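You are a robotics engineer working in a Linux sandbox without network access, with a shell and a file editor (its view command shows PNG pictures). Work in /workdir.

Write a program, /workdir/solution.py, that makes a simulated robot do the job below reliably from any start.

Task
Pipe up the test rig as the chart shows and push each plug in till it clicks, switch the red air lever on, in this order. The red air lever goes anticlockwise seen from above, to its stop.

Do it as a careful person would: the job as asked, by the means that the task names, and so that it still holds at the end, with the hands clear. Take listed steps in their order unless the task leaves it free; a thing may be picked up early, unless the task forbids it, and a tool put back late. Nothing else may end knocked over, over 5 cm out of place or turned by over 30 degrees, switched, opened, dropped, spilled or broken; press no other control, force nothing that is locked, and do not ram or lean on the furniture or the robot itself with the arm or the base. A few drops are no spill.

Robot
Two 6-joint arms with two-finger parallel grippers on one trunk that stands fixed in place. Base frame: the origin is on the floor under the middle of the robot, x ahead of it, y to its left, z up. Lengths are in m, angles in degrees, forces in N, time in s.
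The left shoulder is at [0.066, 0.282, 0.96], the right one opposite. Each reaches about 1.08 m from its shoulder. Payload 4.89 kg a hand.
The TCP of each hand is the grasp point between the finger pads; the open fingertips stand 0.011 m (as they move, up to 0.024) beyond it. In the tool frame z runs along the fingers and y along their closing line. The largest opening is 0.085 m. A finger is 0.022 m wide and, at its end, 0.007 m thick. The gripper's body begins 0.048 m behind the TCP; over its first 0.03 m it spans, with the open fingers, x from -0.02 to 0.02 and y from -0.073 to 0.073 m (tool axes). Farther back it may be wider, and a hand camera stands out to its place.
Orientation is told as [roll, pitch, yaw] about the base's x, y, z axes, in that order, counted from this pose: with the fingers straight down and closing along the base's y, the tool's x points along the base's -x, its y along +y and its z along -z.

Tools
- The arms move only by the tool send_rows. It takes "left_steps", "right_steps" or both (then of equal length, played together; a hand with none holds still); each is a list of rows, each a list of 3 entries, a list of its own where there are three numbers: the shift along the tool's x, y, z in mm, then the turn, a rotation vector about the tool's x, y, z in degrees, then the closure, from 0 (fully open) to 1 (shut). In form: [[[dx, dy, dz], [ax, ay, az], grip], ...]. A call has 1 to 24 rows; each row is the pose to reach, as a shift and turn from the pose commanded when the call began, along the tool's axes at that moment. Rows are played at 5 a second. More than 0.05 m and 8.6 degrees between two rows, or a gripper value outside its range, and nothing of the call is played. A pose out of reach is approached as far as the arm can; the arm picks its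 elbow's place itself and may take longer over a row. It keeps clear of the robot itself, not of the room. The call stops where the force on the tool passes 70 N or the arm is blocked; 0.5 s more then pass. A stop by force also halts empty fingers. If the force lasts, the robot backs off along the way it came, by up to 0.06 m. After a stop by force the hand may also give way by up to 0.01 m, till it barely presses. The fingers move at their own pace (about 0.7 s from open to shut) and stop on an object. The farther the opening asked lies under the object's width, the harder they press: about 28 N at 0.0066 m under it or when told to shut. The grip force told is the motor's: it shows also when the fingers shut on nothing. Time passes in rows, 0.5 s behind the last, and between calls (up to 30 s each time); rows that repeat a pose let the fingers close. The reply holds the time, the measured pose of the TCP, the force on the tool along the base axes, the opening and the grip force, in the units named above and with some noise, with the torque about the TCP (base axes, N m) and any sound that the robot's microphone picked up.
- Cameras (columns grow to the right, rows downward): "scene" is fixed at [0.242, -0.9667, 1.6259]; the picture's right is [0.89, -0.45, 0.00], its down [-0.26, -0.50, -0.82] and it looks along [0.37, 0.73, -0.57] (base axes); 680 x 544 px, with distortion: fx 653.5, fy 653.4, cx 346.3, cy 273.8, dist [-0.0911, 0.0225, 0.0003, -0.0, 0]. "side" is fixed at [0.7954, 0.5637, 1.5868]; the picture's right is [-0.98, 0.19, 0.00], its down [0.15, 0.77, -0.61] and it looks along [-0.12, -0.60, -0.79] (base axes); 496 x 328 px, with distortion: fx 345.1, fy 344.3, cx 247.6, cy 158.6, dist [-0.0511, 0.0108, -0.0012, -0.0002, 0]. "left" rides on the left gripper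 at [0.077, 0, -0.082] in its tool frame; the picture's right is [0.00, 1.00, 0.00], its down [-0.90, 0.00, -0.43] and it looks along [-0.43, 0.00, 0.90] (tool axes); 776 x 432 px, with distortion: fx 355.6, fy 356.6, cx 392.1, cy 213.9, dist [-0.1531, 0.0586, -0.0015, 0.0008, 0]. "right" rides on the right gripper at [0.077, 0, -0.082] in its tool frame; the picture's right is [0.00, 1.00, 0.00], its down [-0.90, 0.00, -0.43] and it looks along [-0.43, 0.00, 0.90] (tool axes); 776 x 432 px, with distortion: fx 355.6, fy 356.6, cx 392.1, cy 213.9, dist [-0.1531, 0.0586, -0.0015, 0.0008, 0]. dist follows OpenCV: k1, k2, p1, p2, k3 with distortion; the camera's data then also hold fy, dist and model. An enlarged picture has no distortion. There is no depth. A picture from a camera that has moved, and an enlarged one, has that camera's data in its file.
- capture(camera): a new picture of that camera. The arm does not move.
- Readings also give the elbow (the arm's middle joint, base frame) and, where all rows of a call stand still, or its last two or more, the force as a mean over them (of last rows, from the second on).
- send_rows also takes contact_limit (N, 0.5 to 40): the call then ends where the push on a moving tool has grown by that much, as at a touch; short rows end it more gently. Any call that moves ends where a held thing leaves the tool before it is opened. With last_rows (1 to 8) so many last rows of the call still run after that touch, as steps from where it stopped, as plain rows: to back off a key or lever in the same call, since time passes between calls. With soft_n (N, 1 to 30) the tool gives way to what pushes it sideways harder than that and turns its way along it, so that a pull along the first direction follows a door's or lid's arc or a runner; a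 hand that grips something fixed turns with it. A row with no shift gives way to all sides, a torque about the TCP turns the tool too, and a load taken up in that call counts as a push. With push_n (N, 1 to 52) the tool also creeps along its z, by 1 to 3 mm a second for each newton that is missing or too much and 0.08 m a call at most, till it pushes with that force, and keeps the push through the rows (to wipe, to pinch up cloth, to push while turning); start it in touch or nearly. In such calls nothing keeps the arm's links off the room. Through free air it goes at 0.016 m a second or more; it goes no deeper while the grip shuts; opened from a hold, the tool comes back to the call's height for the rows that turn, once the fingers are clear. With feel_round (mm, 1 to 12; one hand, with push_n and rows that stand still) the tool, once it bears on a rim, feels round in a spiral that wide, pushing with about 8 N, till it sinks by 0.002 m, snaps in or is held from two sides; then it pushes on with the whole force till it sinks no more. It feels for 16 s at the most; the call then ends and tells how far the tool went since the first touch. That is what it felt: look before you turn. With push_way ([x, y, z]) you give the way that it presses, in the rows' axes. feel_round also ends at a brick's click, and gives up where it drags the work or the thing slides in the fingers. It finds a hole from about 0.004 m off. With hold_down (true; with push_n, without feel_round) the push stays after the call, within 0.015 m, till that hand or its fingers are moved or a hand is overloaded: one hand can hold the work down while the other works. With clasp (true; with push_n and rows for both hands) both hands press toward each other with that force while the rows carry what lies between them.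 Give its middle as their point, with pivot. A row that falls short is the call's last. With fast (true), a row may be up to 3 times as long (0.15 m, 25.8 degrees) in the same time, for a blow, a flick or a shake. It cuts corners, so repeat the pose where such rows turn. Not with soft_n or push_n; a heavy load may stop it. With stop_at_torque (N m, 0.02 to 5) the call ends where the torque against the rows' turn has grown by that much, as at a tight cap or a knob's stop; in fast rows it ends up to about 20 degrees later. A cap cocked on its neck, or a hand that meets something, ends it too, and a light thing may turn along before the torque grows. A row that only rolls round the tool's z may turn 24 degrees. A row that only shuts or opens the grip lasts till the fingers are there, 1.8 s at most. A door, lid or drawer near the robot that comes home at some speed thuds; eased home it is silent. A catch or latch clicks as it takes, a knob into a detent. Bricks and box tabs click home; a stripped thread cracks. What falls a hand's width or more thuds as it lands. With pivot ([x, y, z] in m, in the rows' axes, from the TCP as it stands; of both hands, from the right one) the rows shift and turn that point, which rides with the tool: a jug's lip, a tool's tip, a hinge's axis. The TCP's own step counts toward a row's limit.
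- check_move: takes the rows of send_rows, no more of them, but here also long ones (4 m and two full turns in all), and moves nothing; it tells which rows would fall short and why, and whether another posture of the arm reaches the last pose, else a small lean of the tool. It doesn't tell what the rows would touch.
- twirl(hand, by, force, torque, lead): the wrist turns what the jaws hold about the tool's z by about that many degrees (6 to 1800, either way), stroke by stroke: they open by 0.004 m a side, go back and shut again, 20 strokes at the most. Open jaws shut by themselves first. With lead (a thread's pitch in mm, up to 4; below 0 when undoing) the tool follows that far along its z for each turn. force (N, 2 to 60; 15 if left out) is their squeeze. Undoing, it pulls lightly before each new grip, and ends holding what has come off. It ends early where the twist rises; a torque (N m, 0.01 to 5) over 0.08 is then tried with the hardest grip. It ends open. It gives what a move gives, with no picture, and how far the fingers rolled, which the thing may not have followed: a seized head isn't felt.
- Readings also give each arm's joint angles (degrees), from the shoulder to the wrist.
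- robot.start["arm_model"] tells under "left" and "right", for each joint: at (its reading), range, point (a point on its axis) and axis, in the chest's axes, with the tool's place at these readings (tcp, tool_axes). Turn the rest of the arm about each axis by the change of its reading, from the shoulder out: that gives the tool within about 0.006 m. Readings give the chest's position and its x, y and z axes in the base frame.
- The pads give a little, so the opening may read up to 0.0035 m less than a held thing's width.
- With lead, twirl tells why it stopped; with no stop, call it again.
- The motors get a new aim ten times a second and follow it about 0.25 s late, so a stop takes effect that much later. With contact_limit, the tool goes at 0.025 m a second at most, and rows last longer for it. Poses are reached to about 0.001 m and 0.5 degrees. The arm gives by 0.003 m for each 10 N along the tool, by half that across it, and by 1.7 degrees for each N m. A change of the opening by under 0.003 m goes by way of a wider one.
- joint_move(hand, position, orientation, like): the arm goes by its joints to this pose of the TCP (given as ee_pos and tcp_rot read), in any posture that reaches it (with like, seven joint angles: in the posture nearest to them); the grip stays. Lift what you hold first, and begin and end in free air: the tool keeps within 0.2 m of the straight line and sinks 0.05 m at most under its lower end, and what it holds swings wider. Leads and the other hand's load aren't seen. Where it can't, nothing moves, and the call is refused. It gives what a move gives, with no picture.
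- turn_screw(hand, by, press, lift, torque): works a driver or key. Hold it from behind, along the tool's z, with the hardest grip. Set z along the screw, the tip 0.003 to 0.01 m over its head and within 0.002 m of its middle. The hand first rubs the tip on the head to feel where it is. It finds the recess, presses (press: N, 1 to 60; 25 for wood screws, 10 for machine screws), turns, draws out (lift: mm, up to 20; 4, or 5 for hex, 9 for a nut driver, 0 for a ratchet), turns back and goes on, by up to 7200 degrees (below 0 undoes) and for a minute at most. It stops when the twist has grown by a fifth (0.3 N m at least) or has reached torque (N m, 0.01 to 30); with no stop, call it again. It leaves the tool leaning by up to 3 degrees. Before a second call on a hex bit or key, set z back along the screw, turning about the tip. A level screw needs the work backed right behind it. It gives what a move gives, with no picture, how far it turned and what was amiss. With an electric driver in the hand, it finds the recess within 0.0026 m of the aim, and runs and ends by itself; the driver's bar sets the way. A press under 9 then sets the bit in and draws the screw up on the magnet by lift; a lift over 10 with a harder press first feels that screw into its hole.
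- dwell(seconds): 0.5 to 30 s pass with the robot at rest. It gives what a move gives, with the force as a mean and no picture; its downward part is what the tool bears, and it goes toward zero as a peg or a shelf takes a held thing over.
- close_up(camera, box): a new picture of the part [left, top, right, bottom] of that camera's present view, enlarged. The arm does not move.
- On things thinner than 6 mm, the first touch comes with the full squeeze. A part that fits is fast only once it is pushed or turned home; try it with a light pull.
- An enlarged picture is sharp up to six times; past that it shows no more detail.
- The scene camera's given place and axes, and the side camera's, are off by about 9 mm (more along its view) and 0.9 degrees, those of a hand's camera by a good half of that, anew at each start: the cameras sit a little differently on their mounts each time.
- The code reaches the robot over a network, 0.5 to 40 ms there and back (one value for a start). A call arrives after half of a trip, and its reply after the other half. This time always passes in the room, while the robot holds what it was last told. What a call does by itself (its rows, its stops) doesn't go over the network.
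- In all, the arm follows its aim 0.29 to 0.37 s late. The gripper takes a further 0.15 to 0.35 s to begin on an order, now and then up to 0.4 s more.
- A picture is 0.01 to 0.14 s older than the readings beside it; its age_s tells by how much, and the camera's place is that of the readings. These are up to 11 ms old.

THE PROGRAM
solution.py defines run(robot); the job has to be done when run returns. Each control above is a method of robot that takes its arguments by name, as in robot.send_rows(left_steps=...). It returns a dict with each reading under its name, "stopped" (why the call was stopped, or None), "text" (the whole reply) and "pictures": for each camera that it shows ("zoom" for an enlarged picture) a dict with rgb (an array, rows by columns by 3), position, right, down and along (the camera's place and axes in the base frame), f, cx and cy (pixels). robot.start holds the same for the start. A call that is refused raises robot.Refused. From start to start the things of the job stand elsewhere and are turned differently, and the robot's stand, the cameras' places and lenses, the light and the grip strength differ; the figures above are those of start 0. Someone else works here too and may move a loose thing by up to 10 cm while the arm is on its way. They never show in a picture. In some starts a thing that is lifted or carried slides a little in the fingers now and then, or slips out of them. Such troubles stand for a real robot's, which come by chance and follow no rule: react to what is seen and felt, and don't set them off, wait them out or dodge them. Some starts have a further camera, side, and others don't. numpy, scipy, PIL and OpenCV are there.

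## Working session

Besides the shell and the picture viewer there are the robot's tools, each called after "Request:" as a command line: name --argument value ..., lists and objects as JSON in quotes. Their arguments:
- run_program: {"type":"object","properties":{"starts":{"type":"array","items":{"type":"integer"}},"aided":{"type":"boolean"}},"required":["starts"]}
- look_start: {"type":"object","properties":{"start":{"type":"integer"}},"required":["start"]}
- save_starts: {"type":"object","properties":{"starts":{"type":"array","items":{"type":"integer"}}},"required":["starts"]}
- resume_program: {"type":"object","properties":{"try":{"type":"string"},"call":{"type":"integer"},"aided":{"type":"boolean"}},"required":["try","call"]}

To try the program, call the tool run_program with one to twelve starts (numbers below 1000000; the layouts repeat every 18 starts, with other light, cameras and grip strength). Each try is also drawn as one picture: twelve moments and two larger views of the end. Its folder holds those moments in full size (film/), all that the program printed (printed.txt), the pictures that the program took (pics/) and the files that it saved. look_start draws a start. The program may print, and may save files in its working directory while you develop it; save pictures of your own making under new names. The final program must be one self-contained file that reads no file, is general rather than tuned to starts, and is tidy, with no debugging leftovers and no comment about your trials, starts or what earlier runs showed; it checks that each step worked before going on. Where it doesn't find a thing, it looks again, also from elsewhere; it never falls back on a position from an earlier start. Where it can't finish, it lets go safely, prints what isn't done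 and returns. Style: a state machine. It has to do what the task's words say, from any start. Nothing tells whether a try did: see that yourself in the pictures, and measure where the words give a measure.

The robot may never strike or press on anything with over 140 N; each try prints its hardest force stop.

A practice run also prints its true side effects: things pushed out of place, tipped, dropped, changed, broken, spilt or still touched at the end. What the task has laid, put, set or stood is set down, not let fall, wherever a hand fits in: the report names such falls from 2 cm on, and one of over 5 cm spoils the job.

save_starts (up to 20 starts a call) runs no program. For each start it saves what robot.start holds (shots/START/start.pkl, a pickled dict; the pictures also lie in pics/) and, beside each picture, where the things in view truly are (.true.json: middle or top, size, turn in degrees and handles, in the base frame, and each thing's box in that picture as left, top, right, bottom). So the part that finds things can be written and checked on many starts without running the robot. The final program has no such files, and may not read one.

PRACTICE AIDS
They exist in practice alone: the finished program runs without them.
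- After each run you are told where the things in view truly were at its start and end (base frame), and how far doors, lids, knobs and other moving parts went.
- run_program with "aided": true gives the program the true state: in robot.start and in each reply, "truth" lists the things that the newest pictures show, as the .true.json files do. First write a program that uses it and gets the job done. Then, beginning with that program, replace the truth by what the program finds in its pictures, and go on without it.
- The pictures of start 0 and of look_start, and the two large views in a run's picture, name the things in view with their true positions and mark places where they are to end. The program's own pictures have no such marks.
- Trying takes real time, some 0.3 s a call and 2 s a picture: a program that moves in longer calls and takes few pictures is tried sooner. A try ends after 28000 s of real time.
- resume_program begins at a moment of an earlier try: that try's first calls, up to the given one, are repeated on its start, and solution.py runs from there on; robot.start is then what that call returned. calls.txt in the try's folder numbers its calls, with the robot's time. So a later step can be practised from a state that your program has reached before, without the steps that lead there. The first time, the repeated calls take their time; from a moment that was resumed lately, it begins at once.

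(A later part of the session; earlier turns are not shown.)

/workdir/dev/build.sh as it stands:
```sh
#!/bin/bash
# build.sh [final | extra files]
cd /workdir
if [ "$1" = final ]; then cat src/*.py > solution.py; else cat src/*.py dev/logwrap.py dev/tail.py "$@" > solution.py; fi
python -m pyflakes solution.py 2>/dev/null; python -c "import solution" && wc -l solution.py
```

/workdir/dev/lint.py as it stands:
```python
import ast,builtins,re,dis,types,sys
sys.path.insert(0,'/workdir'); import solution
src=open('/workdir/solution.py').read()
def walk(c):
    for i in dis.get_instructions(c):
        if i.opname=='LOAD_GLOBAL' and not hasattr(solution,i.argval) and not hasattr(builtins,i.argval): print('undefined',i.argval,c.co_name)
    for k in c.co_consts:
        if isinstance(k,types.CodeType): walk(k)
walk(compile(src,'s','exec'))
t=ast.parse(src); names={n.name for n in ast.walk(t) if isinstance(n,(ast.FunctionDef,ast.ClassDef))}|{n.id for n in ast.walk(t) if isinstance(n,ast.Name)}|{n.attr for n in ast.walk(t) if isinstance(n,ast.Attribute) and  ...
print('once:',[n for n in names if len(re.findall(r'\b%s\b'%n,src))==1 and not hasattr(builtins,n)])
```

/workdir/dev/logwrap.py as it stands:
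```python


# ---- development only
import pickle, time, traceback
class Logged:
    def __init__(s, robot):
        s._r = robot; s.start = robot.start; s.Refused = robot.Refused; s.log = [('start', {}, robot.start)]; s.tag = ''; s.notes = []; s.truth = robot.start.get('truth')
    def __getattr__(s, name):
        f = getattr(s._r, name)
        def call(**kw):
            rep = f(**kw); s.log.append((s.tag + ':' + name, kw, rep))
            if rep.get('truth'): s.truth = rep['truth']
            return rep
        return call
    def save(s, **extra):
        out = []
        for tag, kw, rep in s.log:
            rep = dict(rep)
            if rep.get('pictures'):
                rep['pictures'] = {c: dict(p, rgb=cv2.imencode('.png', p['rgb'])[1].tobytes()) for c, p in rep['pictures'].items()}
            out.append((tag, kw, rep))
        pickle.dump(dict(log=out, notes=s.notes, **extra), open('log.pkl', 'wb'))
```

```bash
cd /workdir && sed -n 290,540p src/70_job.py
```

```text
            raise Setback("the lever is not in sight")
        hands.whites = {hand: bench_white(views[hand], self.rig) for hand in HANDS}
        self.bench = Bench(self.rig, lever)
        return State.READ_CHART

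    def read_chart(self):
        rig, attempt = self.rig, self.setbacks[State.READ_CHART]
        side, lean = ((0, 30), (-0.1, 22), (0.08, 22), (-0.05, 40), (0.05, 15))[attempt]
        self.look_with_both(looking_at(rig.point(0, SIDES[hand] * 0.16, 0.055), 0.26, lean + 10, rig.heading)
                            for hand in HANDS)
        ends = (-0.04, rig.half_length + 0.04)
        labels = [self.hands.close_view(hand, [rig.point(0, SIDES[hand] * end, 0.06) for end in ends])
                  for hand in HANDS]
        self.go_alone("right", looking_at(rig.point(0.2, side, 0.17), 0.5, lean, rig.heading), OPENING)
        _, field = chart_rows(self.hands.view("right"), rig)
        chart = self.hands.close_view("right", field(-0.5, 2.3, -1.2, 4.8)[::8, ::8].reshape(-1, 3))
        self.links = links_of_chart(chart, labels, rig)
        print("The chart joins these ports, counted from the right:", self.links)
        return State.CHOOSE

    def choose(self):
        rig, bench, colours = self.rig, self.bench, self.hoses_to_do()
        if not colours or "pop" in self.hands.heard:
            return State.VERIFY
        grid = bench.grid(rig.point(-0.15, 0, 0), rig.half_length + 0.35, 0.2, 0.002)
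        for depth, side, height, lean in np.roll(OVERVIEWS, -self.misses, axis=0):
            self.look_with_both(Pose(rig.point(depth, SIDES[hand] * side, height), leaning(lean, rig.heading))
                                for hand in HANDS)
            views = [self.hands.view(hand).leave_out(bench.lever_parts) for hand in HANDS]
            loose = {colour: self.loose_plugs(colour, views, grid)[:len(self.free_ports(colour))] for colour in colours}
            colour = self.next_hose(loose)
            if len(loose[colour]) == len(self.free_ports(colour)):
                break
        self.tries[colour] += 1 if loose[colour] else 3
        self.out_of_sight = None if loose[colour] else colour
        if not loose[colour]:
            print(f"No loose {colour} plug is in sight.")
            return State.VERIFY
        self.plug, self.port = self.next_plug(loose[colour], self.free_ports(colour))
        self.hand = self.hand_between(self.plug.middle)
        return State.INSPECT

    def next_hose(self, loose):
        """A hose that is in the way or begun comes first, one that resists last; else the order that hinders least."""
        costs = {(first, later): self.bench.hindrance(self.links[first], self.free_ports(later), loose[later])
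                 for first, later in itertools.permutations(loose, 2)}
        order = min(itertools.permutations(loose),
                    key=lambda colours: sum(costs[pair] for pair in itertools.combinations(colours, 2)))
        return min(order, key=lambda colour: (self.tries[colour] // 10, colour != self.in_the_way,
                                              len(self.free_ports(colour))))

    def next_plug(self, plugs, ports):
        """The right plug goes to the right port. The one that leads the way goes first, if a hand fits in."""
        plugs = sorted(plugs, key=lambda plug: self.rig.local(plug.middle)[1])
        if len(plugs) < len(ports):
            return plugs[0], min(ports, key=lambda port: distance(self.rig.ports[port], plugs[0].middle))
        leftward = (self.rig.ports[ports].mean(0) - np.mean([plug.middle for plug in plugs], 0)) @ self.rig.along > 0
        pairs = list(zip(plugs, ports))[::-1 if leftward else 1]
        return max(pairs, key=lambda pair: self.bench.can_grasp(pair[0], self.bench.grasp_pose(pair[0])))

    def inspect(self):
        bench, record = self.bench, self.records[self.port]
        views = [view.leave_out(bench.lever_parts) for view in self.views_round(self.hand, self.plug.middle)]
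        near = self.loose_plugs(self.plug.colour, views, bench.grid(self.plug.middle, 0.05, 0.05, 0.001))
        self.misses = 0 if near else self.misses + 1
        if not near:
            raise Setback("the plug no longer lies where it did")
        self.plug = min(near, key=lambda plug: distance(plug.middle, self.plug.middle))
        for port in self.free_ports(self.plug.colour):
            if distance(self.plug.middle, bench.seat(port, self.plug.colour).middle) < 0.008:
                self.port = port
                return State.RESEAT
        hose = trace_hose(self.plug, views, self.rig, 0.15)
        things = obstacles_round(self.plug, hose, views, self.rig)
        obstacles = np.vstack(list(things.values()))
        self.grip, self.opening = bench.plan_grasp(self.plug, obstacles, record.shifts), PLUG_OPENING
        if self.grip is not None and not record.grasped_badly:
            if self.hands.reaches(self.hand, self.grip, bench.grasp_pose(bench.seat(self.port, self.plug.colour))):
                return State.GRASP
            record.changes_of_hand += 1
        colour = bench.hose_in_the_way(self.plug, things)
        if record.shifts and not record.has_waited and colour in self.hoses_to_do():
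            print(f"The {colour} hose is in the way of a {self.plug.colour} plug, so it comes first.")
            self.in_the_way, record.has_waited = colour, True
            return State.CHOOSE
        pinches = bench.plug_pinches(self.plug) + bench.hose_pinches(hose)
        pinch = bench.best_pinch(pinches, obstacles, record.failed_pinches)
        self.take_pinch(pinch, bench.plan_shift(self.plug, pinch, obstacles, self.port, record.shifts % 2 == 1))
        return State.SHIFT

    def shift(self):
        print(f"Shifting a {self.plug.colour} plug to a free place.")
        self.hover(self.grip, self.opening)
        self.records[self.port].grasped_badly = False
        self.drag()
        return State.LET_GO

    def haul(self):
        bench, colour = self.bench, self.out_of_sight
        print(f"Following the {colour} hose from its seated plug to draw it in.")
        self.port, filled = sorted(self.links[colour], key=lambda port: port in bench.seated)
        seat = bench.seat(filled, colour)
        self.hand = self.hand_between(seat.middle)
        views = self.views_round(self.hand, bench.lying_at(seat.point(-0.16)))
        hose = trace_hose(seat, views, self.rig, 0.27)[::-1]
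        if len(hose) < 10:
            raise Setback("the hose is not to be followed")
        things = obstacles_round(Plug(colour, hose[0], unit(hose[0] - hose[4])), hose, views, self.rig)
        obstacles = np.vstack(list(things.values()))
        pinch = bench.best_pinch(bench.hose_pinches(hose), obstacles, self.records[self.port].failed_pinches)
        self.take_pinch(pinch, bench.plan_haul(seat, pinch, self.port))
        self.go_alone(self.hand, withdrawn(self.grip, 0.07), self.opening)
        self.drag()
        return State.LET_GO

    def grasp(self):
        self.hover(self.grip, self.opening)
        try:
            self.come_down(self.grip, 0.0035)
            self.shut_fingers()
            self.hold = Hold.of(self.plug, self.hands.pose(self.hand))
            self.check_hold()
        except Setback:
            self.records[self.port].grasped_badly = True
            raise
        return State.CARRY

    def carry(self):
        record = self.records[self.port]
        start, end = self.hands.pose(self.hand), self.before_port(0.07, CARRY_LIFT)
        drawn = shifted(start, 0.004 * UP - 0.015 * self.plug.axis)
        clear = shifted(drawn, -max(0.0, self.rig.local(drawn.place)[0] + 0.085) * self.rig.inward)
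        lifted = shifted(clear, (end.place - clear.place) * UP)
        off_heading = wrapped(self.plug.heading - self.rig.heading)
        turned = Pose(lifted.place, spin(np.clip(off_heading, -90, 90) - off_heading) @ lifted.axes)
        limit = 5 + 2 * min(2, record.carries)
        record.carries += 1
        if not self.hands.move(self.hand, drawn, clear, lifted, turned, end, step=0.015, contact_limit=limit):
            raise Setback("its hose caught on something" if self.holds(2 * BARREL_RADIUS) else "it slipped out")
        return State.INSERT

    def insert(self):
        hands, hand = self.hands, self.hand
        hands.heard.discard("snap")
        for _ in range(3):
            self.check_hold()
            self.approach_port()
            if "snap" not in hands.heard and abs(self.gap_to_port()) < 0.0045:
                hands.feel_round(hand, self.rig.inward, CLICK_FORCE)
            if "snap" in hands.heard or self.gap_to_port() < -0.0045:
                self.push_home(self.gap_to_port() + TIP_END - BARREL_HALF)
            if "snap" in hands.heard:
                print(f"A {self.plug.colour} plug clicked into port {self.port}.")
                self.bench.seated[self.port] = self.plug.colour
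                del self.records[self.port]
                self.release()
                return State.CHOOSE
            hands.nudge(hand, min(0.0, self.gap_to_port() - 0.016) * self.rig.inward, step=0.003, rest=0)
            hands.move(hand, self.before_port(0.018, CARRY_LIFT), self.before_port(0.07, CARRY_LIFT), step=0.015)
        raise Setback("it did not click")

    def let_go(self):
        hands, hand = self.hands, self.hand
        if hands.closure[hand] == 1.0 and hands.opening(hand) > 0.002:
            now = hands.pose(hand)
            if self.rig.local(now.place)[2] > self.rig.local(self.grip.place)[2] + 0.018:
                clear = shifted(now, -max(0.0, self.rig.local(now.place)[0] + 0.1) * self.rig.inward)
                hands.move(hand, clear, step=0.015, rest=0, contact_limit=6)
            lowest = self.bench.over_bench(shifted(hands.pose(hand), -SAFE_HEIGHT * UP), 0.001)
            hands.move(hand, lowest, step=0.004, rest=0, contact_limit=4)
        if self.rig.local(hands.pose(hand).place)[2] < 0.1:
            self.release()
        return State.CHOOSE if sum(self.setbacks.values()) < self.MAX_SETBACKS else State.WITHDRAW

    def verify(self):
        rig, bench = self.rig, self.bench
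        self.hands.heard.clear()
        views = []
        for lean, heading in ((-10, 0), (3, -30)):
            self.look_with_both(looking_at(rig.point(-0.02, side * 0.16, PORT_HEIGHT), 0.26, lean,
                                           rig.heading + side * heading) for side in SIDES.values())
            views += [self.hands.view(hand) for hand in HANDS]
        gaps = {}
        for colour, ports in self.links.items():
            for port in ports:
                found = plug_at_seat(bench.seat(port, colour), views)
                if found is None:
                    if bench.seated.pop(port, None):
                        print(f"The {colour} plug has come out of port {port}.")
                elif self.records[port].reseats < self.MAX_REPEATS:
                    gaps[port] = found, distance(found.middle, bench.seat(port, colour).middle)
        for port, (plug, gap) in gaps.items():
            if gap > 0.0018 + 0.0005 * self.records[port].reseats or port not in bench.seated:
                self.plug, self.port = plug, port
                return State.RESEAT
        if len(bench.seated) == len(rig.ports):
            return State.SWITCH_ON
        if self.out_of_sight in self.hoses_to_do() and len(self.free_ports(self.out_of_sight)) == 1:
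            return State.HAUL
        return State.CHOOSE if self.hoses_to_do() else State.WITHDRAW

    def reseat(self):
        print(f"Pushing the {self.plug.colour} plug in port {self.port} home again.")
        self.records[self.port].reseats += 1
        self.hand = HANDS[int(self.rig.local(self.plug.middle)[1] < 0.07)]
        self.grip, self.opening = self.bench.grasp_pose(self.plug), PLUG_OPENING
        self.go_alone(self.hand, withdrawn(self.grip, 0.07), self.opening)
        self.come_down(self.grip, 0.004)
        self.hands.set_opening(self.hand, 0.0)
        if self.holds(2 * BARREL_RADIUS):
            self.push_home(distance(self.plug.middle, self.bench.seat(self.port, self.plug.colour).middle))
            self.bench.seated[self.port] = self.plug.colour
        self.release()
        return State.VERIFY

    def switch_on(self):
        hands, hand = self.hands, HANDS[int(self.rig.local(self.bench.lever.pivot)[1] < 0)]
        self.hand, self.opening = hand, LEVER_OPENING
        lever = self.look_at_lever()
        if self.shut_heading is None:
            self.shut_heading = lever.heading

        def astride(turn):
            place = lever.pivot + 0.68 * HANDLE_LENGTH * direction(lever.heading + turn) + (FINGER_END - 0.008) * UP
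            return Pose(place, leaning(0, lever.heading + turn + 180))

        def reached():
            return wrapped(heading_of(hands.pose(hand).place - lever.pivot) - lever.heading)

        self.go_alone(hand, withdrawn(astride(0), 0.05), self.opening)
        self.come_down(astride(0), 0.003)
        free_turn = max(0.0, LEVER_TRAVEL - 8 - wrapped(lever.heading - self.shut_heading))
        hands.move(hand, *map(astride, np.linspace(0, free_turn, 18)), rest=0, contact_limit=14)
        stopped = not hands.move(hand, *map(astride, reached() + np.arange(2, 48, 2)), contact_limit=10)
        eased = astride(reached() - 3)
        hands.move(hand, eased, withdrawn(eased, 0.07), step=0.02)
        turned = wrapped(self.look_at_lever().heading - self.shut_heading)
        if not stopped or turned < LEVER_TRAVEL - 5:
            raise Setback(f"it has turned by {turned:.0f} degrees and is not at its stop")
        print(f"The air lever has turned by {turned:.0f} degrees to its stop.")
        self.air_on = True
        return State.WITHDRAW

    def withdraw(self):
        if self.rig is not None:
            self.look_with_both(map(self.parked, HANDS))
        return State.DONE


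def run(robot):
    Job(robot).run()
```

```bash
cd /workdir && dev/build.sh final && python dev/lint.py; cp solution.py dev/final_c.txt; rm -rf dev/src_c; cp -r src dev/src_c; awk 'length>120' solution.py | wc -l; grep -nE "truth|open\(|pickle|imwrite|\.save|import os|TODO|debug" solution.py
```

```text
1590 solution.py
once: ['survey', 'insert', 'haul', 'carry', 'reseat', 'let_go', 'switch_on', 'read_chart', 'inspect', 'withdraw', 'verify']
0
```

Request:
run_program --starts '[300,301,302,303,304,305,306,307,308,309,310,311]' --aided false

```text
start 300: the program ran to its end; ended at 650 s after 354 calls; force stops 0; side effects: none; picture: runs/023_start300/film.png
truly, at the start (base frame, m): yellow hose middle [0.759, 0.334, 0.743]; yellow plug middle [0.879, 0.322, 0.746], turned -123.0 degrees; yellow plug middle [0.82, 0.23, 0.746], turned -123.0 degrees; red hose middle [0.687, 0.063, 0.743]; red plug middle [0.793, 0.069, 0.746], turned -102.0 degrees; red plug middle [0.77, -0.038, 0.746], turned -102.0 degrees; black hose middle [0.571, 0.017, 0.741]; black plug middle [0.671, 0.084, 0.747], turned -83.0 degrees; black plug middle [0.684, -0.025, 0.746], turned -83.0 degrees; blue hose middle [0.69, -0.181, 0.743]; blue plug middle [0.796, -0.124, 0.746], turned -89.0 degrees; blue plug middle [0.798, -0.234, 0.746], turned -89.0 degrees; green hose middle [0.579, -0.229, 0.741]; green plug middle [0.7, -0.22, 0.747], turned -111.0 degrees; green plug middle [0.655, -0.322, 0.746], turned -114.0 degrees; red air lever middle [0.88, 0.296, 0.798], turned to 0.0 degrees (shut 0.0, open 90.0)
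truly, at the end (base frame, m): yellow hose middle [0.762, 0.085, 0.764]; yellow plug middle [0.863, 0.176, 0.78], turned -90.0 degrees; yellow plug middle [0.863, -0.004, 0.78], turned -90.0 degrees; red hose middle [0.762, 0.105, 0.761]; red plug middle [0.863, 0.124, 0.78], turned -90.0 degrees; red plug middle [0.863, 0.032, 0.78], turned -90.0 degrees; black hose middle [0.758, -0.152, 0.76]; black plug middle [0.863, -0.112, 0.78], turned -90.0 degrees; black plug middle [0.863, -0.19, 0.78], turned -90.0 degrees; blue hose middle [0.766, -0.174, 0.759]; blue plug middle [0.863, -0.076, 0.78], turned -90.0 degrees; blue plug middle [0.863, -0.271, 0.78], turned -90.0 degrees; green hose middle [0.783, -0.179, 0.769]; green plug middle [0.863, -0.04, 0.78], turned -90.0 degrees; green plug middle [0.863, -0.319, 0.78], turned -90.0 degrees; red air lever middle [0.854, 0.27, 0.798], turned to 90.0 degrees (shut 0.0, open 90.0)
truly, parts that move: red air lever turns from 0 (shut) to 90 (open) degrees: 0 at the start, 0 to 90 on the way, 90 at the end
The chart joins these ports, counted from the right: {'red': [7, 8], 'yellow': [6, 9], 'green': [0, 5], 'blue': [1, 4], 'black': [2, 3]}
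A blue plug clicked into port 4.
A blue plug clicked into port 1.
A black plug clicked into port 2.
A black plug clicked into port 3.
A red plug clicked into port 8.
A red plug clicked into port 7.
Shifting a green plug to a free place.
A green plug clicked into port 5.
A green plug clicked into port 0.
A yellow plug clicked into port 6.
A yellow plug clicked into port 9.
The air lever has turned by 91 degrees to its stop.
Done: the rig is piped up and the air is on.

start 301: the program ran to its end; ended at 666 s after 354 calls; force stops 0; side effects: none; picture: runs/023_start301/film.png
truly, at the start (base frame, m): yellow hose middle [0.614, 0.116, 0.743]; yellow plug middle [0.688, 0.211, 0.746], turned -65.0 degrees; yellow plug middle [0.735, 0.111, 0.746], turned -65.0 degrees; red hose middle [0.717, 0.193, 0.743]; red plug middle [0.833, 0.226, 0.746], turned -101.0 degrees; red plug middle [0.811, 0.118, 0.746], turned -101.0 degrees; black hose middle [0.694, -0.019, 0.743]; black plug middle [0.81, 0.015, 0.746], turned -101.0 degrees; black plug middle [0.789, -0.093, 0.746], turned -101.0 degrees; blue hose middle [0.631, -0.157, 0.743]; blue plug middle [0.692, -0.054, 0.746], turned -58.0 degrees; blue plug middle [0.751, -0.147, 0.746], turned -58.0 degrees; green hose middle [0.66, -0.411, 0.743]; green plug middle [0.739, -0.321, 0.746], turned -68.0 degrees; green plug middle [0.78, -0.423, 0.746], turned -68.0 degrees; red air lever middle [0.88, 0.296, 0.798], turned to 0.0 degrees (shut 0.0, open 90.0)
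truly, at the end (base frame, m): yellow hose middle [0.763, 0.086, 0.761]; yellow plug middle [0.863, 0.176, 0.78], turned -89.0 degrees; yellow plug middle [0.863, -0.004, 0.78], turned -90.0 degrees; red hose middle [0.758, 0.075, 0.76]; red plug middle [0.863, 0.124, 0.78], turned -90.0 degrees; red plug middle [0.863, 0.032, 0.78], turned -90.0 degrees; black hose middle [0.765, -0.178, 0.759]; black plug middle [0.863, -0.112, 0.78], turned -89.0 degrees; black plug middle [0.863, -0.191, 0.78], turned -88.0 degrees; blue hose middle [0.765, -0.174, 0.759]; blue plug middle [0.863, -0.076, 0.78], turned -90.0 degrees; blue plug middle [0.863, -0.271, 0.78], turned -90.0 degrees; green hose middle [0.783, -0.178, 0.769]; green plug middle [0.863, -0.04, 0.78], turned -90.0 degrees; green plug middle [0.863, -0.319, 0.78], turned -91.0 degrees; red air lever middle [0.854, 0.27, 0.798], turned to 90.0 degrees (shut 0.0, open 90.0)
truly, parts that move: red air lever turns from 0 (shut) to 90 (open) degrees: 0 at the start, 0 to 90 on the way, 90 at the end
The chart joins these ports, counted from the right: {'red': [7, 8], 'yellow': [6, 9], 'green': [0, 5], 'blue': [1, 4], 'black': [2, 3]}
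A black plug clicked into port 2.
A black plug clicked into port 3.
A blue plug clicked into port 1.
Shifting a blue plug to a free place.
A blue plug clicked into port 4.
A yellow plug clicked into port 6.
A yellow plug clicked into port 9.
A red plug clicked into port 7.
A red plug clicked into port 8.
A green plug clicked into port 5.
A green plug clicked into port 0.
The air lever has turned by 91 degrees to its stop.
Done: the rig is piped up and the air is on.

start 302: the program ran to its end; ended at 640 s after 333 calls; force stops 0; side effects: none; picture: runs/023_start302/film.png
truly, at the start (base frame, m): yellow hose middle [0.717, 0.282, 0.743]; yellow plug middle [0.835, 0.308, 0.746], turned -105.0 degrees; yellow plug middle [0.807, 0.201, 0.746], turned -104.0 degrees; red hose middle [0.675, 0.164, 0.743]; red plug middle [0.768, 0.241, 0.747], turned -77.0 degrees; red plug middle [0.791, 0.133, 0.746], turned -78.0 degrees; black hose middle [0.703, 0.012, 0.743]; black plug middle [0.807, 0.073, 0.746], turned -87.0 degrees; black plug middle [0.813, -0.037, 0.746], turned -87.0 degrees; blue hose middle [0.615, -0.173, 0.743]; blue plug middle [0.728, -0.132, 0.746], turned -97.0 degrees; blue plug middle [0.714, -0.241, 0.746], turned -97.0 degrees; green hose middle [0.691, -0.386, 0.743]; green plug middle [0.803, -0.342, 0.746], turned -95.0 degrees; green plug middle [0.792, -0.451, 0.746], turned -95.0 degrees; red air lever middle [0.88, 0.296, 0.798], turned to 0.0 degrees (shut 0.0, open 90.0)
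truly, at the end (base frame, m): yellow hose middle [0.762, 0.084, 0.763]; yellow plug middle [0.863, 0.176, 0.78], turned -90.0 degrees; yellow plug middle [0.863, -0.004, 0.78], turned -90.0 degrees; red hose middle [0.758, 0.08, 0.76]; red plug middle [0.863, 0.124, 0.78], turned -90.0 degrees; red plug middle [0.863, 0.032, 0.78], turned -90.0 degrees; black hose middle [0.758, -0.152, 0.76]; black plug middle [0.863, -0.112, 0.78], turned -90.0 degrees; black plug middle [0.863, -0.19, 0.78], turned -90.0 degrees; blue hose middle [0.766, -0.172, 0.759]; blue plug middle [0.863, -0.076, 0.78], turned -90.0 degrees; blue plug middle [0.863, -0.271, 0.78], turned -91.0 degrees; green hose middle [0.782, -0.179, 0.769]; green plug middle [0.863, -0.04, 0.78], turned -89.0 degrees; green plug middle [0.863, -0.319, 0.78], turned -91.0 degrees; red air lever middle [0.854, 0.27, 0.798], turned to 90.0 degrees (shut 0.0, open 90.0)
truly, parts that move: red air lever turns from 0 (shut) to 90 (open) degrees: 0 at the start, 0 to 90 on the way, 90 at the end
The chart joins these ports, counted from the right: {'red': [7, 8], 'yellow': [6, 9], 'green': [0, 5], 'blue': [1, 4], 'black': [2, 3]}
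A blue plug clicked into port 4.
A blue plug clicked into port 1.
A black plug clicked into port 2.
A black plug clicked into port 3.
A red plug clicked into port 7.
A red plug clicked into port 8.
A yellow plug clicked into port 6.
A yellow plug clicked into port 9.
A green plug clicked into port 5.
A green plug clicked into port 0.
The air lever has turned by 91 degrees to its stop.
Done: the rig is piped up and the air is on.

start 303: the program ran to its end; ended at 675 s after 356 calls; force stops 0; side effects: none; picture: runs/023_start303/film.png
truly, at the start (base frame, m): yellow hose middle [0.709, 0.358, 0.743]; yellow plug middle [0.829, 0.369, 0.746], turned -115.0 degrees; yellow plug middle [0.786, 0.267, 0.746], turned -107.0 degrees; red hose middle [0.641, 0.272, 0.744]; red plug middle [0.749, 0.337, 0.746], turned -86.0 degrees; red plug middle [0.745, 0.203, 0.746], turned -95.0 degrees; black hose middle [0.659, 0.141, 0.743]; black plug middle [0.779, 0.148, 0.746], turned -114.0 degrees; black plug middle [0.735, 0.048, 0.746], turned -114.0 degrees; blue hose middle [0.645, -0.123, 0.743]; blue plug middle [0.729, -0.037, 0.746], turned -72.0 degrees; blue plug middle [0.764, -0.142, 0.746], turned -72.0 degrees; green hose middle [0.676, -0.252, 0.743]; green plug middle [0.794, -0.23, 0.746], turned -107.0 degrees; green plug middle [0.762, -0.335, 0.746], turned -107.0 degrees; red air lever middle [0.88, 0.346, 0.798], turned to 0.0 degrees (shut 0.0, open 90.0)
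truly, at the end (base frame, m): yellow hose middle [0.762, 0.135, 0.763]; yellow plug middle [0.863, 0.226, 0.78], turned -90.0 degrees; yellow plug middle [0.863, 0.046, 0.78], turned -90.0 degrees; red hose middle [0.758, 0.13, 0.76]; red plug middle [0.863, 0.174, 0.78], turned -90.0 degrees; red plug middle [0.863, 0.082, 0.78], turned -90.0 degrees; black hose middle [0.758, -0.102, 0.76]; black plug middle [0.863, -0.062, 0.78], turned -91.0 degrees; black plug middle [0.863, -0.14, 0.78], turned -90.0 degrees; blue hose middle [0.766, -0.124, 0.759]; blue plug middle [0.863, -0.026, 0.78], turned -90.0 degrees; blue plug middle [0.863, -0.221, 0.78], turned -90.0 degrees; green hose middle [0.783, -0.128, 0.77]; green plug middle [0.863, 0.01, 0.78], turned -90.0 degrees; green plug middle [0.863, -0.269, 0.78], turned -91.0 degrees; red air lever middle [0.854, 0.32, 0.798], turned to 90.0 degrees (shut 0.0, open 90.0)
truly, parts that move: red air lever turns from 0 (shut) to 90 (open) degrees: 0 at the start, 0 to 90 on the way, 90 at the end
The chart joins these ports, counted from the right: {'red': [7, 8], 'yellow': [6, 9], 'green': [0, 5], 'blue': [1, 4], 'black': [2, 3]}
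A blue plug clicked into port 1.
A blue plug clicked into port 4.
A black plug clicked into port 2.
A black plug clicked into port 3.
A red plug clicked into port 7.
A red plug clicked into port 8.
A yellow plug clicked into port 6.
A yellow plug clicked into port 9.
Shifting a green plug to a free place.
A green plug clicked into port 5.
A green plug clicked into port 0.
The air lever has turned by 91 degrees to its stop.
Done: the rig is piped up and the air is on.

start 304: the program ran to its end; ended at 603 s after 333 calls; force stops 0; side effects: none; picture: runs/023_start304/film.png
truly, at the start (base frame, m): yellow hose middle [0.72, 0.185, 0.743]; yellow plug middle [0.819, 0.252, 0.746], turned -83.0 degrees; yellow plug middle [0.832, 0.143, 0.746], turned -83.0 degrees; red hose middle [0.722, -0.029, 0.743]; red plug middle [0.832, 0.021, 0.746], turned -93.0 degrees; red plug middle [0.826, -0.089, 0.746], turned -93.0 degrees; black hose middle [0.622, -0.065, 0.744]; black plug middle [0.735, -0.026, 0.747], turned -99.0 degrees; black plug middle [0.721, -0.136, 0.746], turned -98.0 degrees; blue hose middle [0.672, -0.252, 0.743]; blue plug middle [0.781, -0.202, 0.746], turned -93.0 degrees; blue plug middle [0.776, -0.312, 0.746], turned -93.0 degrees; green hose middle [0.683, -0.408, 0.743]; green plug middle [0.803, -0.397, 0.746], turned -112.0 degrees; green plug middle [0.762, -0.499, 0.746], turned -112.0 degrees; red air lever middle [0.88, 0.246, 0.798], turned to 0.0 degrees (shut 0.0, open 90.0)
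truly, at the end (base frame, m): yellow hose middle [0.762, 0.035, 0.763]; yellow plug middle [0.863, 0.126, 0.78], turned -90.0 degrees; yellow plug middle [0.863, -0.054, 0.78], turned -90.0 degrees; red hose middle [0.758, 0.031, 0.76]; red plug middle [0.863, 0.074, 0.78], turned -90.0 degrees; red plug middle [0.863, -0.018, 0.78], turned -90.0 degrees; black hose middle [0.757, -0.204, 0.76]; black plug middle [0.863, -0.162, 0.78], turned -90.0 degrees; black plug middle [0.863, -0.24, 0.779], turned -89.0 degrees; blue hose middle [0.766, -0.223, 0.759]; blue plug middle [0.863, -0.126, 0.78], turned -90.0 degrees; blue plug middle [0.863, -0.321, 0.78], turned -89.0 degrees; green hose middle [0.783, -0.229, 0.769]; green plug middle [0.863, -0.09, 0.779], turned -90.0 degrees; green plug middle [0.863, -0.369, 0.78], turned -90.0 degrees; red air lever middle [0.854, 0.22, 0.798], turned to 90.0 degrees (shut 0.0, open 90.0)
truly, parts that move: red air lever turns from 0 (shut) to 90 (open) degrees: 0 at the start, 0 to 90 on the way, 90 at the end
The chart joins these ports, counted from the right: {'red': [7, 8], 'yellow': [6, 9], 'green': [0, 5], 'blue': [1, 4], 'black': [2, 3]}
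A blue plug clicked into port 4.
A blue plug clicked into port 1.
A black plug clicked into port 2.
A black plug clicked into port 3.
A red plug clicked into port 8.
A red plug clicked into port 7.
A yellow plug clicked into port 6.
A yellow plug clicked into port 9.
A green plug clicked into port 5.
A green plug clicked into port 0.
The air lever has turned by 90 degrees to its stop.
Done: the rig is piped up and the air is on.

start 305: the program ran to its end; ended at 759 s after 411 calls; force stops 0; side effects: none; picture: runs/023_start305/film.png
truly, at the start (base frame, m): yellow hose middle [0.611, 0.144, 0.744]; yellow plug middle [0.731, 0.153, 0.747], turned -112.0 degrees; yellow plug middle [0.689, 0.053, 0.746], turned -113.0 degrees; red hose middle [0.679, 0.129, 0.743]; red plug middle [0.798, 0.15, 0.746], turned -107.0 degrees; red plug middle [0.765, 0.045, 0.746], turned -107.0 degrees; black hose middle [0.606, -0.095, 0.743]; black plug middle [0.715, -0.043, 0.746], turned -92.0 degrees; black plug middle [0.711, -0.153, 0.747], turned -92.0 degrees; blue hose middle [0.707, -0.125, 0.743]; blue plug middle [0.826, -0.107, 0.746], turned -109.0 degrees; blue plug middle [0.79, -0.211, 0.746], turned -109.0 degrees; green hose middle [0.598, -0.445, 0.743]; green plug middle [0.665, -0.345, 0.746], turned -61.0 degrees; green plug middle [0.718, -0.442, 0.746], turned -61.0 degrees; red air lever middle [0.88, 0.246, 0.798], turned to 0.0 degrees (shut 0.0, open 90.0)
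truly, at the end (base frame, m): yellow hose middle [0.762, 0.037, 0.763]; yellow plug middle [0.863, 0.126, 0.78], turned -90.0 degrees; yellow plug middle [0.863, -0.054, 0.78], turned -90.0 degrees; red hose middle [0.758, 0.026, 0.76]; red plug middle [0.863, 0.074, 0.78], turned -90.0 degrees; red plug middle [0.863, -0.018, 0.78], turned -90.0 degrees; black hose middle [0.758, -0.202, 0.76]; black plug middle [0.863, -0.162, 0.78], turned -90.0 degrees; black plug middle [0.863, -0.24, 0.78], turned -90.0 degrees; blue hose middle [0.766, -0.223, 0.759]; blue plug middle [0.863, -0.126, 0.78], turned -90.0 degrees; blue plug middle [0.863, -0.321, 0.78], turned -90.0 degrees; green hose middle [0.783, -0.228, 0.769]; green plug middle [0.863, -0.09, 0.779], turned -90.0 degrees; green plug middle [0.863, -0.369, 0.78], turned -90.0 degrees; red air lever middle [0.854, 0.22, 0.798], turned to 90.0 degrees (shut 0.0, open 90.0)
truly, parts that move: red air lever turns from 0 (shut) to 90 (open) degrees: 0 at the start, 0 to 90 on the way, 90 at the end
The chart joins these ports, counted from the right: {'red': [7, 8], 'yellow': [6, 9], 'green': [0, 5], 'blue': [1, 4], 'black': [2, 3]}
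A blue plug clicked into port 1.
A blue plug clicked into port 4.
Shifting a black plug to a free place.
A black plug clicked into port 2.
Could not bring it before its port: it slipped out.
A black plug clicked into port 3.
A red plug clicked into port 7.
A red plug clicked into port 8.
A yellow plug clicked into port 9.
Shifting a yellow plug to a free place.
A yellow plug clicked into port 6.
A green plug clicked into port 5.
A green plug clicked into port 0.
Pushing the green plug in port 5 home again.
The air lever has turned by 91 degrees to its stop.
Done: the rig is piped up and the air is on.

start 306: the program ran to its end; ended at 628 s after 334 calls; force stops 0; side effects: none; picture: runs/023_start306/film.png
truly, at the start (base frame, m): yellow hose middle [0.693, 0.21, 0.743]; yellow plug middle [0.812, 0.196, 0.746], turned -124.0 degrees; yellow plug middle [0.751, 0.104, 0.746], turned -124.0 degrees; red hose middle [0.643, 0.089, 0.743]; red plug middle [0.74, 0.161, 0.747], turned -80.0 degrees; red plug middle [0.757, 0.052, 0.746], turned -81.0 degrees; black hose middle [0.713, 0.042, 0.747]; black plug middle [0.822, 0.108, 0.746], turned -95.0 degrees; black plug middle [0.813, -0.001, 0.746], turned -95.0 degrees; blue hose middle [0.685, -0.118, 0.743]; blue plug middle [0.779, -0.042, 0.746], turned -78.0 degrees; blue plug middle [0.802, -0.15, 0.746], turned -78.0 degrees; green hose middle [0.674, -0.389, 0.743]; green plug middle [0.772, -0.32, 0.746], turned -82.0 degrees; green plug middle [0.787, -0.429, 0.746], turned -82.0 degrees; red air lever middle [0.88, 0.296, 0.798], turned to 0.0 degrees (shut 0.0, open 90.0)
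truly, at the end (base frame, m): yellow hose middle [0.763, 0.085, 0.761]; yellow plug middle [0.863, 0.176, 0.78], turned -90.0 degrees; yellow plug middle [0.863, -0.004, 0.78], turned -90.0 degrees; red hose middle [0.758, 0.076, 0.76]; red plug middle [0.863, 0.124, 0.78], turned -90.0 degrees; red plug middle [0.863, 0.032, 0.78], turned -90.0 degrees; black hose middle [0.76, -0.169, 0.763]; black plug middle [0.863, -0.112, 0.779], turned -91.0 degrees; black plug middle [0.863, -0.19, 0.78], turned -90.0 degrees; blue hose middle [0.766, -0.174, 0.76]; blue plug middle [0.863, -0.076, 0.78], turned -90.0 degrees; blue plug middle [0.863, -0.271, 0.78], turned -90.0 degrees; green hose middle [0.782, -0.178, 0.772]; green plug middle [0.863, -0.04, 0.78], turned -90.0 degrees; green plug middle [0.863, -0.319, 0.78], turned -90.0 degrees; red air lever middle [0.854, 0.27, 0.798], turned to 90.0 degrees (shut 0.0, open 90.0)
truly, parts that move: red air lever turns from 0 (shut) to 90 (open) degrees: 0 at the start, 0 to 90 on the way, 90 at the end
The chart joins these ports, counted from the right: {'red': [7, 8], 'yellow': [6, 9], 'green': [0, 5], 'blue': [1, 4], 'black': [2, 3]}
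A blue plug clicked into port 1.
A blue plug clicked into port 4.
A black plug clicked into port 2.
A black plug clicked into port 3.
A red plug clicked into port 7.
A red plug clicked into port 8.
A yellow plug clicked into port 6.
A yellow plug clicked into port 9.
A green plug clicked into port 5.
A green plug clicked into port 0.
The air lever has turned by 90 degrees to its stop.
Done: the rig is piped up and the air is on.

start 307: the program ran to its end; ended at 787 s after 433 calls; force stops 0; side effects: none; picture: runs/023_start307/film.png
truly, at the start (base frame, m): yellow hose middle [0.63, 0.136, 0.743]; yellow plug middle [0.725, 0.21, 0.746], turned -79.0 degrees; yellow plug middle [0.746, 0.102, 0.746], turned -79.0 degrees; red hose middle [0.697, 0.001, 0.743]; red plug middle [0.802, 0.06, 0.746], turned -88.0 degrees; red plug middle [0.806, -0.05, 0.746], turned -88.0 degrees; black hose middle [0.646, -0.106, 0.743]; black plug middle [0.723, -0.031, 0.746], turned -65.0 degrees; black plug middle [0.77, -0.131, 0.746], turned -65.0 degrees; blue hose middle [0.564, -0.188, 0.739]; blue plug middle [0.683, -0.176, 0.746], turned -111.0 degrees; blue plug middle [0.643, -0.278, 0.746], turned -111.0 degrees; green hose middle [0.685, -0.39, 0.743]; green plug middle [0.805, -0.378, 0.746], turned -111.0 degrees; green plug middle [0.764, -0.481, 0.746], turned -111.0 degrees; red air lever middle [0.88, 0.196, 0.798], turned to 0.0 degrees (shut 0.0, open 90.0)
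truly, at the end (base frame, m): yellow hose middle [0.762, -0.016, 0.763]; yellow plug middle [0.863, 0.076, 0.78], turned -90.0 degrees; yellow plug middle [0.863, -0.104, 0.78], turned -90.0 degrees; red hose middle [0.758, -0.02, 0.76]; red plug middle [0.863, 0.024, 0.78], turned -90.0 degrees; red plug middle [0.863, -0.068, 0.78], turned -90.0 degrees; black hose middle [0.774, -0.266, 0.764]; black plug middle [0.863, -0.212, 0.779], turned -90.0 degrees; black plug middle [0.863, -0.29, 0.78], turned -90.0 degrees; blue hose middle [0.766, -0.281, 0.76]; blue plug middle [0.863, -0.176, 0.78], turned -90.0 degrees; blue plug middle [0.863, -0.371, 0.78], turned -90.0 degrees; green hose middle [0.782, -0.276, 0.77]; green plug middle [0.863, -0.14, 0.78], turned -89.0 degrees; green plug middle [0.863, -0.419, 0.78], turned -90.0 degrees; red air lever middle [0.854, 0.17, 0.798], turned to 90.0 degrees (shut 0.0, open 90.0)
truly, parts that move: red air lever turns from 0 (shut) to 90 (open) degrees: 0 at the start, 0 to 90 on the way, 90 at the end
The chart joins these ports, counted from the right: {'red': [7, 8], 'yellow': [6, 9], 'green': [0, 5], 'blue': [1, 4], 'black': [2, 3]}
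A blue plug clicked into port 1.
A blue plug clicked into port 4.
A black plug clicked into port 2.
Could not take the plug: something stopped the hand on its way down.
Shifting a black plug to a free place.
A black plug clicked into port 3.
A red plug clicked into port 7.
A red plug clicked into port 8.
A yellow plug clicked into port 6.
A yellow plug clicked into port 9.
Shifting a green plug to a free place.
Shifting a green plug to a free place.
Shifting a green plug to a free place.
A green plug clicked into port 5.
A green plug clicked into port 0.
The air lever has turned by 90 degrees to its stop.
Done: the rig is piped up and the air is on.

start 308: the program ran to its end; ended at 941 s after 534 calls; force stops 0; side effects: none; picture: runs/023_start308/film.png
truly, at the start (base frame, m): yellow hose middle [0.767, 0.224, 0.743]; yellow plug middle [0.864, 0.296, 0.746], turned -81.0 degrees; yellow plug middle [0.881, 0.187, 0.746], turned -81.0 degrees; red hose middle [0.671, 0.028, 0.743]; red plug middle [0.766, 0.101, 0.746], turned -80.0 degrees; red plug middle [0.786, -0.007, 0.746], turned -80.0 degrees; black hose middle [0.619, -0.102, 0.744]; black plug middle [0.715, -0.029, 0.747], turned -77.0 degrees; black plug middle [0.734, -0.139, 0.746], turned -81.0 degrees; blue hose middle [0.624, -0.097, 0.745]; blue plug middle [0.745, -0.078, 0.746], turned -109.0 degrees; blue plug middle [0.707, -0.183, 0.746], turned -106.0 degrees; green hose middle [0.677, -0.31, 0.743]; green plug middle [0.796, -0.296, 0.746], turned -111.0 degrees; green plug middle [0.758, -0.399, 0.746], turned -111.0 degrees; red air lever middle [0.88, 0.246, 0.798], turned to 0.0 degrees (shut 0.0, open 90.0)
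truly, at the end (base frame, m): yellow hose middle [0.763, 0.037, 0.761]; yellow plug middle [0.863, 0.126, 0.78], turned -90.0 degrees; yellow plug middle [0.863, -0.054, 0.78], turned -90.0 degrees; red hose middle [0.763, 0.041, 0.76]; red plug middle [0.863, 0.074, 0.78], turned -90.0 degrees; red plug middle [0.863, -0.018, 0.78], turned -90.0 degrees; black hose middle [0.785, -0.172, 0.77]; black plug middle [0.863, -0.162, 0.779], turned -91.0 degrees; black plug middle [0.862, -0.239, 0.78], turned -92.0 degrees; blue hose middle [0.771, -0.229, 0.764]; blue plug middle [0.862, -0.126, 0.78], turned -91.0 degrees; blue plug middle [0.863, -0.321, 0.78], turned -91.0 degrees; green hose middle [0.782, -0.224, 0.771]; green plug middle [0.863, -0.09, 0.78], turned -89.0 degrees; green plug middle [0.863, -0.369, 0.78], turned -90.0 degrees; red air lever middle [0.854, 0.22, 0.798], turned to 90.0 degrees (shut 0.0, open 90.0)
truly, parts that move: red air lever turns from 0 (shut) to 90 (open) degrees: 0 at the start, 0 to 90 on the way, 90 at the end
The chart joins these ports, counted from the right: {'red': [7, 8], 'yellow': [6, 9], 'green': [0, 5], 'blue': [1, 4], 'black': [2, 3]}
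A blue plug clicked into port 1.
Shifting a blue plug to a free place.
The black hose is in the way of a blue plug, so it comes first.
A black plug clicked into port 2.
Shifting a black plug to a free place.
A black plug clicked into port 3.
Could not take the plug: more than the plug lies between the fingers.
Shifting a blue plug to a free place.
A blue plug clicked into port 4.
A red plug clicked into port 7.
A red plug clicked into port 8.
Shifting a green plug to a free place.
Shifting a green plug to a free place.
Could not bring it before its port: its hose caught on something.
Shifting a green plug to a free place.
A green plug clicked into port 5.
A green plug clicked into port 0.
Shifting a yellow plug to a free place.
A yellow plug clicked into port 6.
A yellow plug clicked into port 9.
The air lever has turned by 91 degrees to its stop.
Done: the rig is piped up and the air is on.

start 309: the program ran to its end; ended at 640 s after 334 calls; force stops 0; side effects: none; picture: runs/023_start309/film.png
truly, at the start (base frame, m): yellow hose middle [0.724, 0.279, 0.743]; yellow plug middle [0.824, 0.348, 0.746], turned -83.0 degrees; yellow plug middle [0.838, 0.238, 0.746], turned -83.0 degrees; red hose middle [0.713, 0.026, 0.743]; red plug middle [0.827, 0.062, 0.746], turned -100.0 degrees; red plug middle [0.81, -0.046, 0.746], turned -99.0 degrees; black hose middle [0.645, 0.059, 0.744]; black plug middle [0.745, 0.126, 0.746], turned -83.0 degrees; black plug middle [0.758, 0.018, 0.746], turned -83.0 degrees; blue hose middle [0.557, -0.109, 0.739]; blue plug middle [0.673, -0.08, 0.746], turned -103.0 degrees; blue plug middle [0.649, -0.187, 0.746], turned -103.0 degrees; green hose middle [0.668, -0.414, 0.743]; green plug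 middle [0.752, -0.327, 0.746], turned -71.0 degrees; green plug middle [0.787, -0.431, 0.746], turned -71.0 degrees; red air lever middle [0.88, 0.296, 0.798], turned to 0.0 degrees (shut 0.0, open 90.0)
truly, at the end (base frame, m): yellow hose middle [0.762, 0.085, 0.764]; yellow plug middle [0.863, 0.176, 0.78], turned -90.0 degrees; yellow plug middle [0.863, -0.004, 0.78], turned -90.0 degrees; red hose middle [0.758, 0.082, 0.76]; red plug middle [0.863, 0.124, 0.78], turned -90.0 degrees; red plug middle [0.863, 0.032, 0.78], turned -91.0 degrees; black hose middle [0.758, -0.151, 0.759]; black plug middle [0.863, -0.112, 0.779], turned -90.0 degrees; black plug middle [0.863, -0.19, 0.78], turned -90.0 degrees; blue hose middle [0.764, -0.175, 0.763]; blue plug middle [0.863, -0.076, 0.78], turned -90.0 degrees; blue plug middle [0.863, -0.271, 0.78], turned -90.0 degrees; green hose middle [0.782, -0.178, 0.77]; green plug middle [0.863, -0.04, 0.78], turned -90.0 degrees; green plug middle [0.863, -0.319, 0.78], turned -91.0 degrees; red air lever middle [0.854, 0.27, 0.798], turned to 90.0 degrees (shut 0.0, open 90.0)
truly, parts that move: red air lever turns from 0 (shut) to 90 (open) degrees: 0 at the start, 0 to 90 on the way, 90 at the end
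The chart joins these ports, counted from the right: {'red': [7, 8], 'yellow': [6, 9], 'green': [0, 5], 'blue': [1, 4], 'black': [2, 3]}
A black plug clicked into port 2.
A black plug clicked into port 3.
A red plug clicked into port 8.
A red plug clicked into port 7.
A blue plug clicked into port 1.
A blue plug clicked into port 4.
A yellow plug clicked into port 6.
A yellow plug clicked into port 9.
A green plug clicked into port 5.
A green plug clicked into port 0.
The air lever has turned by 89 degrees to its stop.
Done: the rig is piped up and the air is on.

start 310: the program ran to its end; ended at 677 s after 355 calls; force stops 0; side effects: none; picture: runs/023_start310/film.png
truly, at the start (base frame, m): yellow hose middle [0.688, 0.292, 0.743]; yellow plug middle [0.786, 0.362, 0.746], turned -82.0 degrees; yellow plug middle [0.802, 0.253, 0.746], turned -82.0 degrees; red hose middle [0.64, 0.086, 0.744]; red plug middle [0.726, 0.166, 0.746], turned -75.0 degrees; red plug middle [0.758, 0.072, 0.746], turned -72.0 degrees; black hose middle [0.708, 0.072, 0.743]; black plug middle [0.828, 0.087, 0.746], turned -110.0 degrees; black plug middle [0.788, -0.015, 0.746], turned -106.0 degrees; blue hose middle [0.59, -0.21, 0.742]; blue plug middle [0.685, -0.136, 0.746], turned -79.0 degrees; blue plug middle [0.706, -0.243, 0.746], turned -79.0 degrees; green hose middle [0.642, -0.345, 0.743]; green plug middle [0.754, -0.301, 0.746], turned -96.0 degrees; green plug middle [0.743, -0.411, 0.746], turned -96.0 degrees; red air lever middle [0.88, 0.296, 0.798], turned to 0.0 degrees (shut 0.0, open 90.0)
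truly, at the end (base frame, m): yellow hose middle [0.762, 0.085, 0.763]; yellow plug middle [0.863, 0.176, 0.78], turned -90.0 degrees; yellow plug middle [0.863, -0.004, 0.78], turned -90.0 degrees; red hose middle [0.758, 0.08, 0.76]; red plug middle [0.863, 0.124, 0.78], turned -90.0 degrees; red plug middle [0.863, 0.032, 0.78], turned -90.0 degrees; black hose middle [0.758, -0.149, 0.76]; black plug middle [0.863, -0.112, 0.78], turned -90.0 degrees; black plug middle [0.863, -0.19, 0.779], turned -90.0 degrees; blue hose middle [0.766, -0.173, 0.759]; blue plug middle [0.863, -0.076, 0.779], turned -90.0 degrees; blue plug middle [0.863, -0.271, 0.78], turned -90.0 degrees; green hose middle [0.783, -0.178, 0.769]; green plug middle [0.863, -0.04, 0.78], turned -90.0 degrees; green plug middle [0.863, -0.319, 0.78], turned -90.0 degrees; red air lever middle [0.854, 0.27, 0.798], turned to 90.0 degrees (shut 0.0, open 90.0)
truly, parts that move: red air lever turns from 0 (shut) to 90 (open) degrees: 0 at the start, 0 to 90 on the way, 90 at the end
The chart joins these ports, counted from the right: {'red': [7, 8], 'yellow': [6, 9], 'green': [0, 5], 'blue': [1, 4], 'black': [2, 3]}
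A blue plug clicked into port 4.
A blue plug clicked into port 1.
A black plug clicked into port 2.
A black plug clicked into port 3.
A red plug clicked into port 8.
Shifting a red plug to a free place.
A red plug clicked into port 7.
A yellow plug clicked into port 6.
A yellow plug clicked into port 9.
A green plug clicked into port 5.
A green plug clicked into port 0.
The air lever has turned by 90 degrees to its stop.
Done: the rig is piped up and the air is on.

start 311: the program ran to its end; ended at 729 s after 398 calls; force stops 0; side effects: none; picture: runs/023_start311/film.png
truly, at the start (base frame, m): yellow hose middle [0.632, 0.073, 0.743]; yellow plug middle [0.75, 0.098, 0.746], turned -105.0 degrees; yellow plug middle [0.721, -0.009, 0.746], turned -105.0 degrees; red hose middle [0.716, 0.039, 0.748]; red plug middle [0.819, 0.111, 0.746], turned -88.0 degrees; red plug middle [0.823, 0.001, 0.746], turned -88.0 degrees; black hose middle [0.722, -0.097, 0.743]; black plug middle [0.823, -0.031, 0.746], turned -84.0 degrees; black plug middle [0.834, -0.141, 0.746], turned -84.0 degrees; blue hose middle [0.644, -0.262, 0.743]; blue plug middle [0.735, -0.184, 0.746], turned -77.0 degrees; blue plug middle [0.761, -0.291, 0.746], turned -77.0 degrees; green hose middle [0.76, -0.528, 0.743]; green plug middle [0.818, -0.423, 0.746], turned -56.0 degrees; green plug middle [0.88, -0.514, 0.746], turned -56.0 degrees; red air lever middle [0.88, 0.196, 0.798], turned to 0.0 degrees (shut 0.0, open 90.0)
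truly, at the end (base frame, m): yellow hose middle [0.762, -0.015, 0.764]; yellow plug middle [0.863, 0.076, 0.78], turned -90.0 degrees; yellow plug middle [0.863, -0.104, 0.78], turned -90.0 degrees; red hose middle [0.76, -0.033, 0.762]; red plug middle [0.863, 0.024, 0.78], turned -90.0 degrees; red plug middle [0.863, -0.068, 0.78], turned -90.0 degrees; black hose middle [0.758, -0.25, 0.76]; black plug middle [0.863, -0.212, 0.78], turned -90.0 degrees; black plug middle [0.863, -0.29, 0.78], turned -90.0 degrees; blue hose middle [0.766, -0.274, 0.759]; blue plug middle [0.863, -0.176, 0.78], turned -90.0 degrees; blue plug middle [0.863, -0.371, 0.78], turned -90.0 degrees; green hose middle [0.783, -0.279, 0.769]; green plug middle [0.863, -0.14, 0.78], turned -90.0 degrees; green plug middle [0.863, -0.419, 0.78], turned -90.0 degrees; red air lever middle [0.854, 0.17, 0.798], turned to 90.0 degrees (shut 0.0, open 90.0)
truly, parts that move: red air lever turns from 0 (shut) to 90 (open) degrees: 0 at the start, 0 to 90 on the way, 90 at the end
The chart joins these ports, counted from the right: {'red': [7, 8], 'yellow': [6, 9], 'green': [0, 5], 'blue': [1, 4], 'black': [2, 3]}
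A blue plug clicked into port 1.
A blue plug clicked into port 4.
A black plug clicked into port 2.
A black plug clicked into port 3.
Shifting a yellow plug to a free place.
A red plug clicked into port 7.
A red plug clicked into port 8.
A yellow plug clicked into port 6.
A yellow plug clicked into port 9.
A green plug clicked into port 5.
Shifting a green plug to a free place.
Shifting a green plug to a free place.
A green plug clicked into port 0.
The air lever has turned by 91 degrees to its stop.
Done: the rig is piped up and the air is on.
```

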